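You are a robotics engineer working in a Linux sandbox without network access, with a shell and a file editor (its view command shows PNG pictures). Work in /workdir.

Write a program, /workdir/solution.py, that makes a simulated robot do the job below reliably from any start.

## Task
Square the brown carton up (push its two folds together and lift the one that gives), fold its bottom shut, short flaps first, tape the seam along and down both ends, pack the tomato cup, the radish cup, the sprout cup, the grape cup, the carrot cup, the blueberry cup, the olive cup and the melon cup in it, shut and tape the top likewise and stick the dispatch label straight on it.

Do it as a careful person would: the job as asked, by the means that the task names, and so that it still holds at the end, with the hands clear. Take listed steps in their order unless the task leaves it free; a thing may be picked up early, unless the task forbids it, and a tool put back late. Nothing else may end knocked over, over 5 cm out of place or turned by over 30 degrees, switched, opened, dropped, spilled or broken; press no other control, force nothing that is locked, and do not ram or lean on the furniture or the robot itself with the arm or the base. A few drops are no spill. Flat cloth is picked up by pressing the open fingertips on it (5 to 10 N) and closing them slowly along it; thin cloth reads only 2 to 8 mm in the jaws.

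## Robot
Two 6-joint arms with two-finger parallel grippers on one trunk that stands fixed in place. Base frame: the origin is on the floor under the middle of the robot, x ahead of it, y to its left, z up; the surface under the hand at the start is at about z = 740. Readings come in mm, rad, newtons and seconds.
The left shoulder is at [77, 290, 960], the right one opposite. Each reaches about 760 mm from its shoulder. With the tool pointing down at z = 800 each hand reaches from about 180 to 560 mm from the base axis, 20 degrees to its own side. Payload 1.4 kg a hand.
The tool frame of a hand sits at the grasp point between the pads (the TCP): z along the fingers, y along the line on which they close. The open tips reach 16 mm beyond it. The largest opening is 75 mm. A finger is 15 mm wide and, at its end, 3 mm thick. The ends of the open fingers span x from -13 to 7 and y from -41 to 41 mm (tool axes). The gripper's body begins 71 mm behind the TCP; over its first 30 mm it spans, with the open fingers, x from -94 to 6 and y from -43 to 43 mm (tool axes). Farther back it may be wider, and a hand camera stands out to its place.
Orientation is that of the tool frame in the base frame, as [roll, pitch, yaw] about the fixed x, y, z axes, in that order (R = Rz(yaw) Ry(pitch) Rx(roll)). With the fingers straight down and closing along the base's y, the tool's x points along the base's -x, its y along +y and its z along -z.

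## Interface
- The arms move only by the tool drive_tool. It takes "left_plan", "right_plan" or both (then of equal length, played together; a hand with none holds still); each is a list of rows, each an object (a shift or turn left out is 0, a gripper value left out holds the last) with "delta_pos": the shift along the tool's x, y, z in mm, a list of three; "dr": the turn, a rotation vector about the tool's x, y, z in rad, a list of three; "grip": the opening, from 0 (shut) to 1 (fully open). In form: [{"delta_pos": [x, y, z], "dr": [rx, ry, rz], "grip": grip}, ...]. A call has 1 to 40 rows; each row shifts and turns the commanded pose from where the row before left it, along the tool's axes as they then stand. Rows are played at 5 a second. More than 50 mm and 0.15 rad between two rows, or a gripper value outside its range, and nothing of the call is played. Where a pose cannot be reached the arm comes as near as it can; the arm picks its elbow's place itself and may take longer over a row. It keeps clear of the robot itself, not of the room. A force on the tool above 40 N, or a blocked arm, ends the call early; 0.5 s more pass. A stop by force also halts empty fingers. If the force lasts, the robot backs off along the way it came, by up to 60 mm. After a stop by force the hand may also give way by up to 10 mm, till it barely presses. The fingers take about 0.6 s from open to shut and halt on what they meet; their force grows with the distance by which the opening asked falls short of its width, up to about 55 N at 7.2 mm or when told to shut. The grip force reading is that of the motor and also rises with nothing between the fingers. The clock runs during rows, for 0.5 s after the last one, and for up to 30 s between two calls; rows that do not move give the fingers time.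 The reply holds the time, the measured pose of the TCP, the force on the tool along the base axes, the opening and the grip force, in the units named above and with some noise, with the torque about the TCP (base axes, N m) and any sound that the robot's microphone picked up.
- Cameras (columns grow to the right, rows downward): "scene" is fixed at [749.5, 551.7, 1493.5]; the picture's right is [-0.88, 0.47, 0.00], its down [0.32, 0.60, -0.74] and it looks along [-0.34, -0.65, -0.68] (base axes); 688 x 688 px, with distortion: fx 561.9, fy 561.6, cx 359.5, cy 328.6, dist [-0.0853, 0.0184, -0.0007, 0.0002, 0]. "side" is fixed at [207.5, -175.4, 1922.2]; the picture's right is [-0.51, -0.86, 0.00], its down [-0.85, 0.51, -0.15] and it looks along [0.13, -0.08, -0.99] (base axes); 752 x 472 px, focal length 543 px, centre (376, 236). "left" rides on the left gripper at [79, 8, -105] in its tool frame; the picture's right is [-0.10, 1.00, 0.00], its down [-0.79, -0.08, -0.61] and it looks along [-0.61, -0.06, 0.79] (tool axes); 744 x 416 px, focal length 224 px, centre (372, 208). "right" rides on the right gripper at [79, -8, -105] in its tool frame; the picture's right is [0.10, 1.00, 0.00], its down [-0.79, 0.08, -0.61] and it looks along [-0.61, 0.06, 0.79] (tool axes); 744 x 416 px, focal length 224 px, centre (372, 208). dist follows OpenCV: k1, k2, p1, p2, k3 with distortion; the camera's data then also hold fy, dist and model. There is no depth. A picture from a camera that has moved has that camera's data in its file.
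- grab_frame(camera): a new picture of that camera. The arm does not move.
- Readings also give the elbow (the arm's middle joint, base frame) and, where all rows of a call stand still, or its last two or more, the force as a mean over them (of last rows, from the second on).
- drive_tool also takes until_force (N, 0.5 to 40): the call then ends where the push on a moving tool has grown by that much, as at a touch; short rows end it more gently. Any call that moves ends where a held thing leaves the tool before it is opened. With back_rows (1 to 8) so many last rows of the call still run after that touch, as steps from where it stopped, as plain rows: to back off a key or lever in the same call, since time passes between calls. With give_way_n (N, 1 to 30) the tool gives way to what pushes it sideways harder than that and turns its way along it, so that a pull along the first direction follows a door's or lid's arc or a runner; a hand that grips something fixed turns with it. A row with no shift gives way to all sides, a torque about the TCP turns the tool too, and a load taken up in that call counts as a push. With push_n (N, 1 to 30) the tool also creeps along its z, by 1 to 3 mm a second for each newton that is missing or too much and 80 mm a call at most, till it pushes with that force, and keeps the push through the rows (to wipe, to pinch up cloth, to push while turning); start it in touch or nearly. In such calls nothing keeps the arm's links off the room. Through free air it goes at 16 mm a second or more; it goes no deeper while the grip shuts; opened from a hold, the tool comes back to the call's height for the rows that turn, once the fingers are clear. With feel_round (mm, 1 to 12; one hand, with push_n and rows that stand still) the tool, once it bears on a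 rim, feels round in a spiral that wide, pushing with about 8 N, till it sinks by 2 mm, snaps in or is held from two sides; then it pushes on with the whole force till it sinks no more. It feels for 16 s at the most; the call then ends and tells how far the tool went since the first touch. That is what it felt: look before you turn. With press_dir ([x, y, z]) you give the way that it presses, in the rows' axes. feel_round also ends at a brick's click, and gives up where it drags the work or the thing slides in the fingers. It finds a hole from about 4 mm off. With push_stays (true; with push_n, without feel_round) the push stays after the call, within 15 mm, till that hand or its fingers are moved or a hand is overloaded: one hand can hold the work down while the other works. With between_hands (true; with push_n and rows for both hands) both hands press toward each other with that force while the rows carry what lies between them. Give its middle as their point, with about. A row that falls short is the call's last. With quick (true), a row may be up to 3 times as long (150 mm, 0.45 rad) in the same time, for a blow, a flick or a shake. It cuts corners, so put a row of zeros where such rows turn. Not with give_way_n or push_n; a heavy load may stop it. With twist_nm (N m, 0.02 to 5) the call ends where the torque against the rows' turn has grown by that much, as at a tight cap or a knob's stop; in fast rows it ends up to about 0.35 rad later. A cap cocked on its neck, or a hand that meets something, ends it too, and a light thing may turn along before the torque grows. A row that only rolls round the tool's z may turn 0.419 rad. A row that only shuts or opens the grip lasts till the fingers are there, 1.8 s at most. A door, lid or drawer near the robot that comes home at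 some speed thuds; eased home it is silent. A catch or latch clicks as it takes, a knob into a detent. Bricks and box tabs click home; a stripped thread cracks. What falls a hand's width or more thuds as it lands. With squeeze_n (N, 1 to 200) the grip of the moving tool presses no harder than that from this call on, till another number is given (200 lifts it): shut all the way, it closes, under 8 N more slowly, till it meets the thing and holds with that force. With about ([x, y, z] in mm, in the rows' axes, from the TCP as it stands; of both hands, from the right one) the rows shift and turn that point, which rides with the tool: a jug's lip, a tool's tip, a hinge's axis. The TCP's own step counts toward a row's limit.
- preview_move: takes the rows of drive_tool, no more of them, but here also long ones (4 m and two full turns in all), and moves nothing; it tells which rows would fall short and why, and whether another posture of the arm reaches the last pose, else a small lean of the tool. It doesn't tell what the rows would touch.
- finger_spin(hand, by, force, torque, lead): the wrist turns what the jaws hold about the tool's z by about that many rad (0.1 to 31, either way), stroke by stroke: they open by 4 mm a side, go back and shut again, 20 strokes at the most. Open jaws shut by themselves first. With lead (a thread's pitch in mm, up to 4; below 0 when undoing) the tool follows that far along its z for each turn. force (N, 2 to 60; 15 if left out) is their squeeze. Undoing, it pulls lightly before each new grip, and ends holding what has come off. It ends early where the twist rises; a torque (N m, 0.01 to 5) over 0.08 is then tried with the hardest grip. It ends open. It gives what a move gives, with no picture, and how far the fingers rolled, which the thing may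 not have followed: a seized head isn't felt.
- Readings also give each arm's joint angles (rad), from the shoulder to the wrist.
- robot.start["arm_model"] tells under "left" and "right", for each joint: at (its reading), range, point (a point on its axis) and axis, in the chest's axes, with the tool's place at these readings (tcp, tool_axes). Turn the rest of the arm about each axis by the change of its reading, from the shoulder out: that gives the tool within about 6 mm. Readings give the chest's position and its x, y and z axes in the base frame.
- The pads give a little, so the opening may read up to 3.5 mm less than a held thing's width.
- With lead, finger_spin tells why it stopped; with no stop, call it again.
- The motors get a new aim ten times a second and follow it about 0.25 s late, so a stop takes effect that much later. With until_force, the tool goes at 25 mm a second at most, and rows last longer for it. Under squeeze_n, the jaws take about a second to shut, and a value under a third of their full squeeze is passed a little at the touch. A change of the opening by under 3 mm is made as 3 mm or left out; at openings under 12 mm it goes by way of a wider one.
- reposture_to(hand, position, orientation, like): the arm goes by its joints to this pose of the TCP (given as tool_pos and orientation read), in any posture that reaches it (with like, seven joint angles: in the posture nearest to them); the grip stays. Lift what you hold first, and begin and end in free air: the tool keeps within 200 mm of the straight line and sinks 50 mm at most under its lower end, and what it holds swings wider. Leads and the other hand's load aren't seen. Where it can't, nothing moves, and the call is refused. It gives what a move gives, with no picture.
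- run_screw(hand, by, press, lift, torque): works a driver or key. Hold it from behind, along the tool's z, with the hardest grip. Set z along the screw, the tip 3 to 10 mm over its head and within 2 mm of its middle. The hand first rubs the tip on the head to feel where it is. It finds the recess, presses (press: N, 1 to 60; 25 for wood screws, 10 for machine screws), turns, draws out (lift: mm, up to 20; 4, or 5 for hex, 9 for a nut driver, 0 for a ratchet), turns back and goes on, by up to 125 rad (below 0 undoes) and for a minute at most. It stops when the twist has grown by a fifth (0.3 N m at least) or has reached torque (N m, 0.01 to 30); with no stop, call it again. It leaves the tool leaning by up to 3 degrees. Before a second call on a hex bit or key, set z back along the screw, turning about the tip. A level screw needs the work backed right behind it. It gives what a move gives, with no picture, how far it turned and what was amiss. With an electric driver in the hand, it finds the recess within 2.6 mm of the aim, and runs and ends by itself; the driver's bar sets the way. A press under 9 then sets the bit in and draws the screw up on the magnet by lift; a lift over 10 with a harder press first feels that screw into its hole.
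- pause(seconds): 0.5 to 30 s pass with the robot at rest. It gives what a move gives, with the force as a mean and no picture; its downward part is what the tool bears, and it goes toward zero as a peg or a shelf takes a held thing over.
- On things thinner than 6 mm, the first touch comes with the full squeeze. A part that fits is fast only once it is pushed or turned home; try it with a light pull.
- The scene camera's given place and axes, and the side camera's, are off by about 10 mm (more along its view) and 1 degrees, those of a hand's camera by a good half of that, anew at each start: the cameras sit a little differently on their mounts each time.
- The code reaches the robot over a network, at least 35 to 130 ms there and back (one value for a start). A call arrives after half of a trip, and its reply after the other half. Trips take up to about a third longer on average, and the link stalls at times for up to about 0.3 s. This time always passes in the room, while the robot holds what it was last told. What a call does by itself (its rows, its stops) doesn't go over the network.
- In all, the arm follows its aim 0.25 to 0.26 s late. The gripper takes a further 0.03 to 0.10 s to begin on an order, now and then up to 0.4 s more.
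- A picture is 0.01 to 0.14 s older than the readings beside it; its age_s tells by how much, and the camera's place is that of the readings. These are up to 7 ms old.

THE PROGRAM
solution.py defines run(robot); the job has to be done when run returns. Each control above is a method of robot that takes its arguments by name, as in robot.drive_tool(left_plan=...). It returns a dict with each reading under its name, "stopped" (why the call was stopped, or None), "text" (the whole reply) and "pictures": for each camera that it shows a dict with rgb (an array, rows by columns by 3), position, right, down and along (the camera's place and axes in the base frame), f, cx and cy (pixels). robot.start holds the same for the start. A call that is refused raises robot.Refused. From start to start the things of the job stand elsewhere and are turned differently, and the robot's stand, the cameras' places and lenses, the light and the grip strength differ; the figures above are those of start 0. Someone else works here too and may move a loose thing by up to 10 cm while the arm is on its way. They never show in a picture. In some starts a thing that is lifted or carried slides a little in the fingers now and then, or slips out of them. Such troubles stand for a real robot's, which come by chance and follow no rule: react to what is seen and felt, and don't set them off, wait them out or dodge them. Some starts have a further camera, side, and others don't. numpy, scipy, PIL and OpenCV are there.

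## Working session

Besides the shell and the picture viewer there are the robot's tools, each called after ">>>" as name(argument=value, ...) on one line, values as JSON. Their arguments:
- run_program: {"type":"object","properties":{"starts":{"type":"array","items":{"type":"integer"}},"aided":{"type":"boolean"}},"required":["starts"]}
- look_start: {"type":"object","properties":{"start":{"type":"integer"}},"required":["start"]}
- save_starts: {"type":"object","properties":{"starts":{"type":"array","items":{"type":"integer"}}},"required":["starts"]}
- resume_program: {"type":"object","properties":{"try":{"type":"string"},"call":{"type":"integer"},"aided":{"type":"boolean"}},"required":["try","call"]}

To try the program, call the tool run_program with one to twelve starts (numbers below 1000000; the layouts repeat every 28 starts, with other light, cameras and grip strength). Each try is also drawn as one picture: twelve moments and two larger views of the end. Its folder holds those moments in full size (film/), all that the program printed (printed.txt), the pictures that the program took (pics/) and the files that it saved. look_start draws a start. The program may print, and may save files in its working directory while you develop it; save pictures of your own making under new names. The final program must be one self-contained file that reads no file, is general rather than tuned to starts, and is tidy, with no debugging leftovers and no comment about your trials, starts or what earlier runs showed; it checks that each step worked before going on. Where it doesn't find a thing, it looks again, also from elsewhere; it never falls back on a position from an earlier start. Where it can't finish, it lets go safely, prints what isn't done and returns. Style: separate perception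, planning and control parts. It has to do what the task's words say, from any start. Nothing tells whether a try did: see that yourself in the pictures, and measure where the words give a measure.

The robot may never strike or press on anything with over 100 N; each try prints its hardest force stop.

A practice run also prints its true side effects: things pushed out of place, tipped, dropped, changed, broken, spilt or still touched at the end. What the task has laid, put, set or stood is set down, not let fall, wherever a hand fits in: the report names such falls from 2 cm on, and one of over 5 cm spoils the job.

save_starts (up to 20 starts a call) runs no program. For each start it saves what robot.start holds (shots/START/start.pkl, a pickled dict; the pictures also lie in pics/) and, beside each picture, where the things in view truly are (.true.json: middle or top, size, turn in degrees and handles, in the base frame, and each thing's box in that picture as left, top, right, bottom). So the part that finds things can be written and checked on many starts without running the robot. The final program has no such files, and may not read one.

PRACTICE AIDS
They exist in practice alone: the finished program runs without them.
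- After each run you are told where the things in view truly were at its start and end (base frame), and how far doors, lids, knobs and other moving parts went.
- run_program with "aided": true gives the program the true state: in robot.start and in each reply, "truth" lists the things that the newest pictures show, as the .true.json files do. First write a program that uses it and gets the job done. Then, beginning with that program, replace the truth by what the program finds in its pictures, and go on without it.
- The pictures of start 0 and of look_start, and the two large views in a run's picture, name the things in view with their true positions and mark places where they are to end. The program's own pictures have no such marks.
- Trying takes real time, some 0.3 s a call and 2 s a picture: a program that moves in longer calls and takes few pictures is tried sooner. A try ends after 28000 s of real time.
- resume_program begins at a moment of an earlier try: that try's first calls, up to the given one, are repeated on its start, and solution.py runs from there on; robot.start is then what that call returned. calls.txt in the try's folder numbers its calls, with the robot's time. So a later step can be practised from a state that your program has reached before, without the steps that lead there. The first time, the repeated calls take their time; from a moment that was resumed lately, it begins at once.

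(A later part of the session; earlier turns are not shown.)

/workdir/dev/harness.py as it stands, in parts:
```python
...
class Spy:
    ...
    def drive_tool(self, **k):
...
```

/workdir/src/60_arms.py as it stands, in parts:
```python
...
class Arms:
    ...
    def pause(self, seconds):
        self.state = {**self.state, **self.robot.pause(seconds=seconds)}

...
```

View /workdir/tmp/m.png

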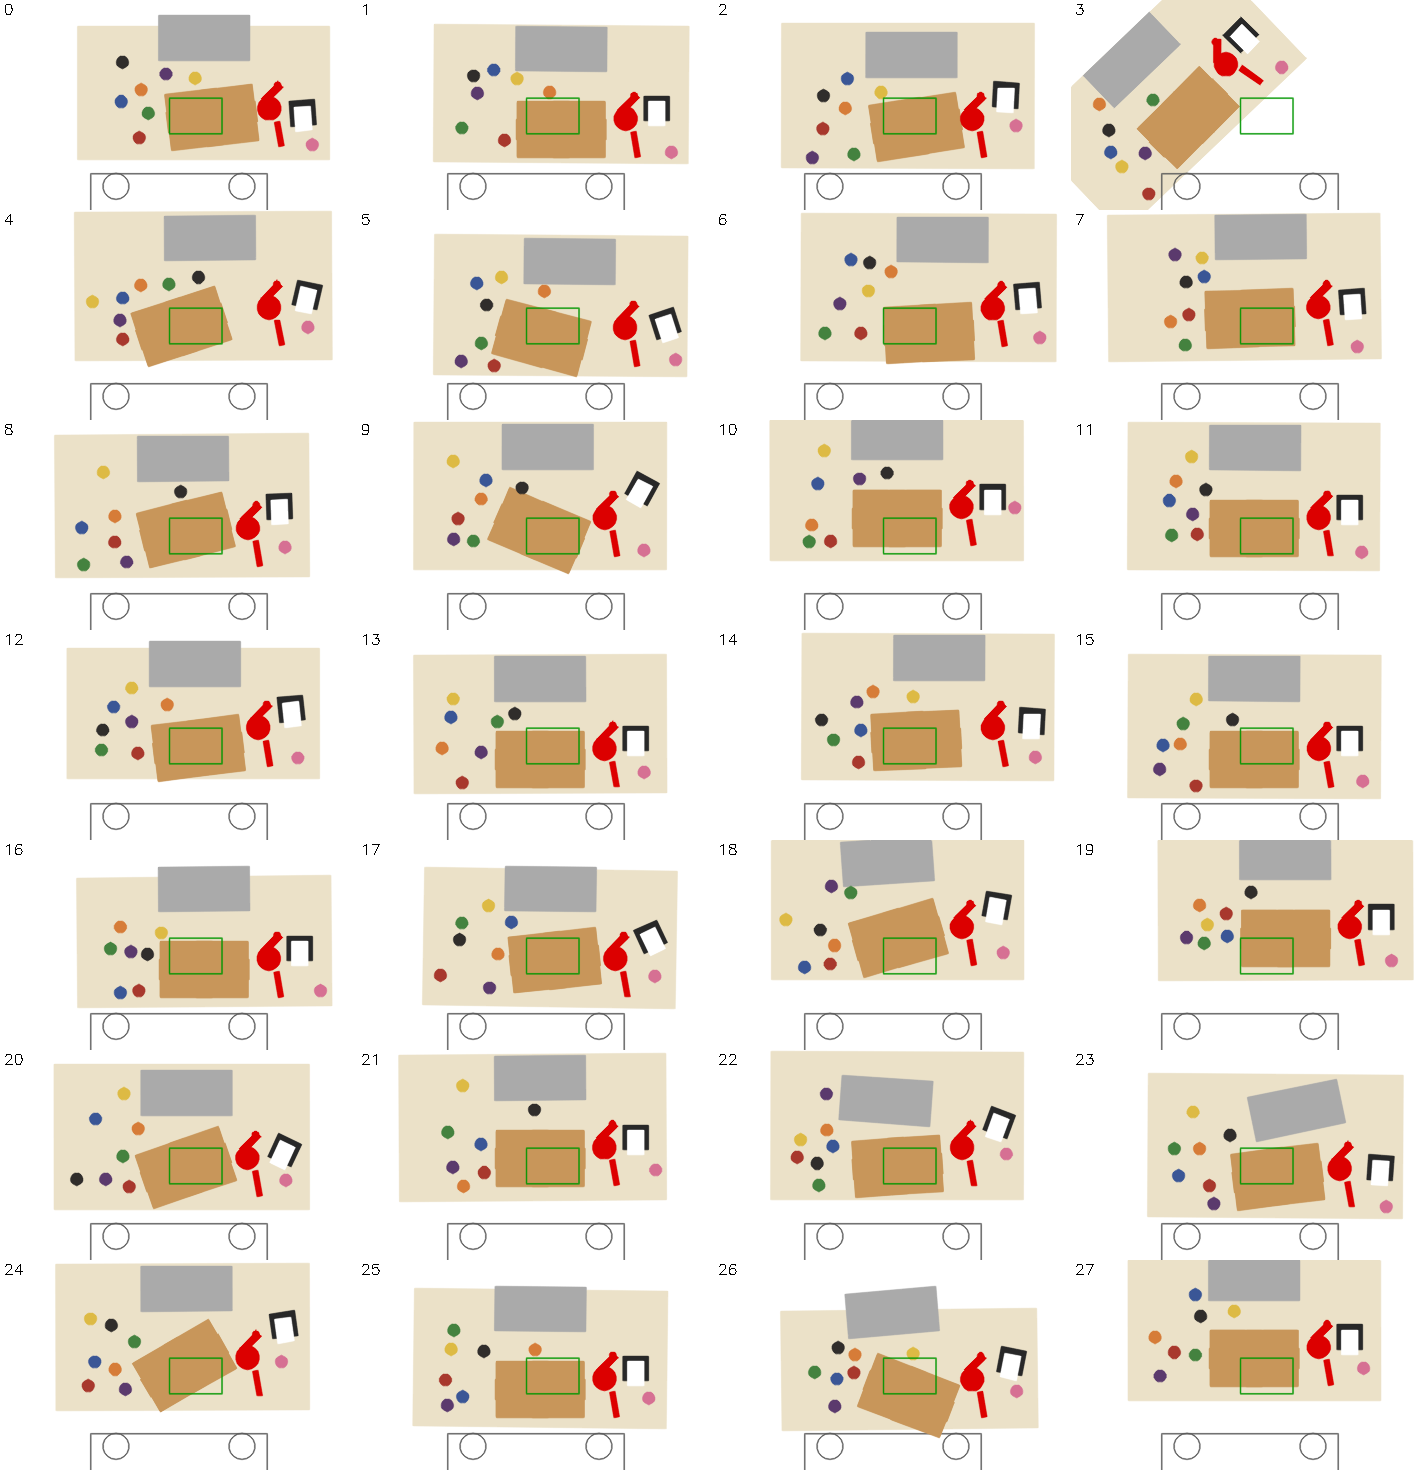

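```bash
cd /workdir && cp solution.py tmp/keep.py && cat > solution.py <<'E'
import numpy as np
from scipy.spatial.transform import Rotation as Ro
np.set_printoptions(precision=1, suppress=True)
def run(robot):
    s = robot.start
    def R(s, h): return Ro.from_euler("xyz", s[h + "_orientation"]).as_matrix()
    def P(s, h): return np.array(s[h + "_tool_pos"])
    def rows(s, h, d, n): return [{"delta_pos": (R(s, h).T @ np.array(d) / n).tolist()}] * n
    print("start", P(s, "left"), P(s, "right"))
    s1 = robot.drive_tool(left_plan=rows(s, "left", [0, 150, 150], 8)); print(s1["stopped"], P(s1, "left"), P(s1, "right"), s1["right_ft_force"])
    s2 = robot.drive_tool(left_plan=rows(s1, "left", [0, 100, 0], 4), right_plan=rows(s1, "right", [0, -60, 100], 4))
    s2 = robot.pause(seconds=1); print(s2["stopped"], "left went", P(s2, "left") - P(s1, "left"), "right went", P(s2, "right") - P(s1, "right"))
    # left leans on the table, right runs into a force stop
    s3 = robot.drive_tool(left_plan=rows(s2, "left", [-40, 0, 742 - P(s2, "left")[2]], 10)); s3 = robot.pause(seconds=1); print(s3["stopped"], P(s3, "left"), s3["left_ft_force"])
    s4 = robot.drive_tool(right_plan=rows(s3, "right", [0, -60, -150], 12), until_force=1.5); print(s4["stopped"], P(s4, "left"), s4["left_ft_force"])
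    s5 = robot.drive_tool(left_plan=rows(s2, "left", [0, 0, 100], 4)); s5 = robot.pause(seconds=1); print("left went", P(s5, "left") - P(s4, "left"), P(s5, "left"))
E
```

```text
(no output)
```

>>> resume_program(try="093_start6", call=129)

```text
start 6: the program ran to its end; ended at 250 s after 8 calls; force stops 1, the hardest at 41 N; side effects: none; picture: runs/094_start6/film.png
truly, at the start (base frame, mm): brown carton middle [361.0, -87.0, 742.0], turned -87.0 degrees; tomato cup middle [366.0, 153.0, 770.0], turned 28.0 degrees; brown carton inside top [319.0, -89.0, 828.0], turned -87.0 degrees; radish cup middle [344.0, -699.0, 770.0], turned -45.0 degrees; sprout cup middle [366.0, 324.0, 770.0], turned 116.0 degrees; grape cup middle [507.0, 253.0, 770.0], turned -99.0 degrees; carrot cup middle [658.0, 9.0, 770.0], turned 137.0 degrees; blueberry cup middle [715.0, 200.0, 770.0], turned 132.0 degrees; olive cup middle [701.0, 111.0, 770.0], turned 71.0 degrees; melon cup middle [567.0, 117.0, 770.0], turned -6.0 degrees; dispatch label middle [518.0, -643.0, 815.0], turned -85.0 degrees; brown carton front bottom flap middle [270.0, -92.0, 742.0], turned to 0.0 degrees (shut 90.0, open 0.0); brown carton left bottom flap middle [271.0, -52.0, 749.0], turned to 0.0 degrees (shut 90.0, open 0.0); brown carton left wall middle [359.0, -47.0, 749.0], turned to 2.0 degrees (shut 90.0, open 0.0); brown carton back bottom flap middle [279.0, -262.0, 752.0], turned to 0.0 degrees (shut 90.0, open 0.0); brown carton back wall middle [370.0, -257.0, 752.0], turned to 178.0 degrees (shut 90.0, open 0.0)
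truly, at the end (base frame, mm): brown carton middle [362.0, -58.0, 742.0], turned -86.0 degrees; tomato cup middle [311.0, 200.0, 764.0], turned 8.0 degrees; brown carton inside top [320.0, -61.0, 828.0], turned -86.0 degrees; radish cup middle [344.0, -699.0, 770.0], turned -45.0 degrees; sprout cup middle [366.0, 324.0, 770.0], turned 116.0 degrees; grape cup middle [507.0, 253.0, 770.0], turned -99.0 degrees; carrot cup middle [658.0, 9.0, 770.0], turned 137.0 degrees; blueberry cup middle [715.0, 200.0, 770.0], turned 132.0 degrees; olive cup middle [701.0, 111.0, 770.0], turned 71.0 degrees; melon cup middle [600.0, 150.0, 770.0], turned -2.0 degrees; dispatch label middle [518.0, -643.0, 815.0], turned -85.0 degrees; brown carton back wall middle [370.0, -177.0, 866.0], turned to 134.8 degrees (shut 90.0, open 0.0); brown carton back bottom flap middle [279.0, -183.0, 866.0], turned to 0.0 degrees (shut 90.0, open 0.0); brown carton back top flap middle [461.0, -171.0, 866.0], turned to 0.0 degrees (shut 90.0, open 0.0); brown carton right wall middle [374.0, -244.0, 803.0], turned to 45.2 degrees (shut 90.0, open 0.0); brown carton left wall middle [357.0, 9.0, 805.0], turned to 45.2 degrees (shut 90.0, open 0.0)
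truly, parts that move: brown carton front bottom flap turns from 90 (shut) to 0 (open) degrees: 0 at the start, 0 to 0.4 on the way, 0.4 at the end; brown carton left bottom flap turns from 90 (shut) to 0 (open) degrees: 0 at the start, -0.1 to 0 on the way, -0.1 at the end; brown carton left wall turns from 90 (shut) to 0 (open) degrees: 2 at the start, 2 to 119.1 on the way, 45.2 at the end; brown carton back bottom flap turns from 90 (shut) to 0 (open) degrees: 0 at the start, 0 to 0 on the way, 0 at the end; brown carton back wall turns from 90 (shut) to 0 (open) degrees: 178 at the start, 95.6 to 178 on the way, 134.8 at the end; brown carton right bottom flap turns from 90 (shut) to 0 (open) degrees: -0 at the start, -0 to 0.1 on the way, 0.1 at the end; brown carton right wall turns from 90 (shut) to 0 (open) degrees: 2 at the start, 2 to 119.1 on the way, 45.2 at the end; brown carton left top flap turns from 90 (shut) to 0 (open) degrees: 0 at the start, 0 to 2 on the way, 1.3 at the end
start [349.   52.6 760.3] [ 358.7 -198.3  911.6]
stopped in row 3 (right hand): the held thing left the tool; the commanded pose is now the measured one [351.8  99.3 813.3] [ 359.9 -190.2  914.7] [-0.5, -0.5, 2.7]
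None left went [ -1.2 101.4   0.7] right went [ -1.4 -60.4  97.2]
None [328.3 165.7 804.4] [2.1, -0.1, 2.5]
stopped in row 1 (right hand): the force on the tool changed by as much as was asked; the commanded pose now lies on the row's line, as far along as the tool got [328.4 164.7 806.2] [0.7, 0.2, -0.2]
left went [ 4.2 27.1 93.1] [332.6 191.8 899.3]
```

```bash
cd /workdir && cat > solution.py <<'E'
import numpy as np
from scipy.spatial.transform import Rotation as Ro
np.set_printoptions(precision=1, suppress=True)
def run(robot):
    s = robot.start
    def R(s, h): return Ro.from_euler("xyz", s[h + "_orientation"]).as_matrix()
    def P(s, h): return np.array(s[h + "_tool_pos"])
    def rows(h, d, n): return [{"delta_pos": (R(s, h).T @ np.array(d) / n).tolist()}] * n
    def show(t, r): print(t, (r["stopped"] or "")[:200], P(r, "left"), r["left_ft_force"], P(r, "right"), r["right_ft_force"])
    show("down", robot.drive_tool(left_plan=rows("left", [0, 0, 748 - P(s, "left")[2]], 12), right_plan=rows("right", [0, 0, 790 - P(s, "right")[2]], 12)))
    show("a", robot.drive_tool(right_plan=rows("right", [0, 0, -80], 16))); show("", robot.pause(seconds=1))
    show("b", robot.drive_tool(right_plan=rows("right", [0, 0, -80], 16), left_plan=rows("left", [0, 0, 0], 16))); show("", robot.pause(seconds=1))
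    show("up", robot.drive_tool(left_plan=rows("left", [0, 0, 100], 4), right_plan=rows("right", [0, 0, 100], 4)))
    goal = [350, -200, 880]
    r = robot.reposture_to(hand="right", position=goal, orientation=s["right_orientation"], like=s["right_joint angles"]); show("rep", r); print(r["t"], r["text"][:300].split("left_tool")[0])
    r = robot.drive_tool(right_plan=rows("right", [0, 0, 0], 2)); show("still", r)
    r = robot.drive_tool(right_plan=rows("right", P(s, "right") - goal, 4)); show("home", r); print(P(s, "right"), r["t"])
E
```

```text
(no output)
```

>>> run_program(starts=[11], aided=true)

```text
start 11: the program crashed; ended at 17 s after 9 calls; force stops 2, the hardest at 47 N; side effects: none; picture: runs/095_start11/film.png
truly, at the start (base frame, mm): brown carton middle [435.0, 65.0, 742.0], turned -90.0 degrees; tomato cup middle [408.0, 251.0, 770.0], turned 72.0 degrees; brown carton inside top [393.0, 65.0, 828.0], turned -90.0 degrees; radish cup middle [323.0, -532.0, 770.0], turned 174.0 degrees; sprout cup middle [404.0, 373.0, 770.0], turned 97.0 degrees; grape cup middle [504.0, 273.0, 770.0], turned 157.0 degrees; carrot cup middle [660.0, 352.0, 770.0], turned 110.0 degrees; blueberry cup middle [569.0, 384.0, 770.0], turned 164.0 degrees; olive cup middle [620.0, 210.0, 770.0], turned -94.0 degrees; melon cup middle [778.0, 278.0, 770.0], turned -145.0 degrees; dispatch label middle [510.0, -475.0, 815.0], turned -90.0 degrees; brown carton back bottom flap middle [344.0, -105.0, 752.0], turned to 0.0 degrees (shut 90.0, open 0.0); brown carton front bottom flap middle [344.0, 65.0, 742.0], turned to 0.0 degrees (shut 90.0, open 0.0); brown carton left bottom flap middle [348.0, 105.0, 749.0], turned to 0.0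 degrees (shut 90.0, open 0.0); brown carton back wall middle [435.0, -105.0, 752.0], turned to 178.0 degrees (shut 90.0, open 0.0); brown carton left wall middle [435.0, 105.0, 749.0], turned to 2.0 degrees (shut 90.0, open 0.0)
truly, at the end (base frame, mm): brown carton middle [435.0, 65.0, 742.0], turned -90.0 degrees; tomato cup middle [408.0, 251.0, 770.0], turned 72.0 degrees; brown carton inside top [393.0, 65.0, 828.0], turned -90.0 degrees; radish cup middle [323.0, -532.0, 770.0], turned 174.0 degrees; sprout cup middle [404.0, 373.0, 770.0], turned 97.0 degrees; grape cup middle [504.0, 273.0, 770.0], turned 157.0 degrees; carrot cup middle [660.0, 352.0, 770.0], turned 110.0 degrees; blueberry cup middle [569.0, 384.0, 770.0], turned 164.0 degrees; olive cup middle [620.0, 210.0, 770.0], turned -94.0 degrees; melon cup middle [778.0, 278.0, 770.0], turned -145.0 degrees; dispatch label middle [510.0, -475.0, 815.0], turned -90.0 degrees; brown carton back bottom flap middle [344.0, -105.0, 752.0], turned to 0.0 degrees (shut 90.0, open 0.0); brown carton back wall middle [435.0, -105.0, 752.0], turned to 178.0 degrees (shut 90.0, open 0.0); red tape gun middle [454.0, -341.0, 769.0], turned 10.0 degrees; brown carton back top flap middle [526.0, -105.0, 752.0], turned to 0.0 degrees (shut 90.0, open 0.0); brown carton front bottom flap middle [344.0, 65.0, 742.0], turned to 0.0 degrees (shut 90.0, open 0.0)
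truly, parts that move: brown carton back bottom flap turns from 90 (shut) to 0 (open) degrees: 0 at the start, 0 to 0 on the way, 0 at the end; brown carton front bottom flap turns from 90 (shut) to 0 (open) degrees: 0 at the start, 0 to 0 on the way, 0 at the end; brown carton left bottom flap turns from 90 (shut) to 0 (open) degrees: 0 at the start, 0 to 0 on the way, 0 at the end; brown carton back wall turns from 90 (shut) to 0 (open) degrees: 178 at the start, 178 to 178 on the way, 178 at the end; brown carton left wall turns from 90 (shut) to 0 (open) degrees: 2 at the start, 2 to 2 on the way, 2 at the end; brown carton back top flap turns from 90 (shut) to 0 (open) degrees: 0 at the start, 0 to 0 on the way, 0 at the end
down  [223.6 504.8 750.2] [-0.6, -0.2, 2.2] [271.3 -29.1 791.3] [0.1, -0.3, 1.7]
a stopped in row 13 (right hand): the force on the tool passed its limit at 47 N (the readings are from after the stop); the commanded pose is now the measured one [223.2 504.7 750.4] [0.2, 0.7, 0.8] [270.6 -28.9 759.3] [2.3, 2.4, 3.3]
  [223.2 504.7 750.4] [-0.8, -0.2, 0.4] [271.  -28.9 759.5] [-2.3, -2.3, 3.9]
b stopped in row 7 (right hand): the force on the tool passed its limit at 46 N (the readings are from after the stop); the commanded pose is now the measured one [223.1 504.8 750.4] [-0.3, 0.6, -0.3] [270.8 -29.2 758.7] [4.2, 2.0, 6.1]
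  [223.1 504.8 750.4] [1.0, 1.7, 0.1] [271.1 -29.2 759.2] [-0.9, -0.8, 3.3]
up  [223.3 503.6 849.7] [2.6, 1.8, -1.9] [273.4 -32.9 856.3] [0.0, 1.0, -2.7]
rep  [223.7 503.6 850. ] [1.8, 2.6, -1.5] [ 350.7 -198.8  879. ] [5.6, 1.1, 0.3]
15.2 t: 15.2

still  [223.5 503.8 850. ] [1.8, 2.2, -1.2] [ 350.4 -199.1  879.1] [4.6, 1.9, -0.3]
Traceback (most recent call last):
  File "solution.py", line 17, in run
    r = robot.drive_tool(right_plan=rows("right", P(s, "right") - goal, 4)); show("home", r); print(P(s, "right"), r["t"])
Refused: row 1 steps farther than a row can; nothing moved
```

```bash
cd /workdir && cp tmp/keep.py solution.py; grep -h -A1 "left the tool" runs/0[0-8]*/trace.txt | cut -c1-110 | head -24; sed -n '1,/^def strain/p' src/50_paths.py; grep -n "def loaded" -A12 src/20_kinematics.py; head -16 src/10_geometry.py
```

```text
343 666.8 take_cup:1603    R[ 321 -526  872] e[-1 -2  0] a1 F[0 0 0] o36.2 stopped in row 4 (right hand): the 
344 673.0 lower_into_car:1630 R[372  26 994] e[2 2 2] a1 F[ 0  0 -1] o0.4 


# ============================================== planning: ways and viewpoints

class PathPlanner:
    """Free moves of one arm in joint space: straight if that is clear, else by two random trees."""

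    WEIGHTS = vec(1.0, 1.0, 0.8, 0.55, 0.5, 0.4)

    def __init__(self, kin, room, tool_balls, seed=0):
        self.kin, self.room, self.tool_balls = kin, room, tool_balls
        self.random = np.random.default_rng(seed)
        self.low, self.high = kin.low + 0.1, kin.high - 0.1
        self.low[4], self.high[4], self.high[2] = kin.low[4] + 0.2, kin.high[4] - 0.2, kin.high[2] - 0.35
        self.ends, self.margin = [], 0.0

    def clearance(self, q):
        return self.room.clearance(arm_balls(self.kin, q, self.tool_balls))

    def distance(self, a, b):
        return np.sqrt((((a - b) * self.WEIGHTS) ** 2).sum(-1))

    def free(self, q):
        """Near the ends the path may be as tight as they are; elsewhere it keeps the margin."""
        need = min([self.margin] + [c - 1 + 60 * self.distance(q, end) for end, c in self.ends])
        return self.clearance(q) >= need

    def open_between(self, a, b):
        count = max(1, math.ceil(self.distance(a, b) / 0.035))
        order = sorted(range(1, count + 1), key=lambda k: -(k & -k))
        return all(self.free(a + (b - a) * k / count) for k in order)

    def plan(self, start, goal):
        self.ends = [(start, self.clearance(start)), (goal, self.clearance(goal))]
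        for self.margin, rounds in ((35, 250), (20, 500), (8, 1500)):
            path = [start, goal] if self.open_between(start, goal) else self.grow(start, goal, rounds)
            if path:
                return self.shorten(path)
        return None

    def sample(self, start, goal, spread):
        middle = start + (goal - start) * self.random.random()
        return np.clip(middle + self.random.normal(0, spread, 6) / np.sqrt(self.WEIGHTS), self.low, self.high)

    def grow(self, start, goal, rounds):
        trees = [([start], [-1]), ([goal], [-1])]
        for k in range(rounds):
            mine, other = trees[k % 2], trees[1 - k % 2]
            target = self.sample(start, goal, self.random.choice([0.15, 0.3, 0.6]))
            if self.extend(mine, target, 2) is not None and self.extend(other, mine[0][-1], 30):
                halves = []
                for nodes, parents in trees:
                    chain, at = [], len(nodes) - 1
                    while at >= 0:
                        chain.append(nodes[at])
                        at = parents[at]
                    halves.append(chain)
                return halves[0][::-1] + halves[1][1:]
        return None

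    def extend(self, tree, target, steps):
        """True if the tree has reached the target, False if it came nearer, None if it is stuck."""
        nodes, parents = tree
        at, result = int(np.argmin(self.distance(np.array(nodes), target))), None
        for _ in range(steps):
            far = self.distance(nodes[at], target)
            q = nodes[at] + (target - nodes[at]) * min(1.0, 0.16 / max(far, 1e-9))
            if not self.open_between(nodes[at], q):
                break
            nodes.append(q)
            parents.append(at)
            at, result = len(nodes) - 1, far <= 0.16
            if result:
                break
        return result

    def shorten(self, path):
        for _ in range(40 if len(path) > 2 else 0):
            if len(path) < 3:
                break
            i, j = sorted(self.random.choice(len(path) - 1, 2, replace=False))
            a = path[i] + (path[i + 1] - path[i]) * self.random.random()
            b = path[j] + (path[j + 1] - path[j]) * self.random.random()
            if self.open_between(path[i], path[j + 1]):
                path = path[:i + 1] + path[j + 1:]
            elif self.open_between(a, b):
                path = path[:i + 1] + [a, b] + path[j + 1:]
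        return path


def strain(kin, T, room, tool_balls, skip=None, want=25.0):
127:    def loaded(self, T, force, point):
128-        """The pose to command so that the soft arm, standing at T, exerts this force (N) at the point."""
129-        q = self.inverse(T)
130-        if q is None:
131-            return T
132-        return self.forward(q + self.torques(q, force, point) / self.STIFFNESS) @ inv(self.forward(q)) @ T
"""Squares up, tapes, packs, shuts and labels a carton with two soft arms.

The parts, in order: geometry and kinematics, models of the things, perception, planning, control, the job.
Lengths are in mm, forces in N, angles in degrees unless they are joint angles or rotation vectors.
"""
import copy
import itertools
import math

import cv2
import numpy as np
from scipy.optimize import least_squares
from scipy.ndimage import gaussian_filter1d
from scipy.spatial.transform import Rotation

# ================================================================ geometry
```

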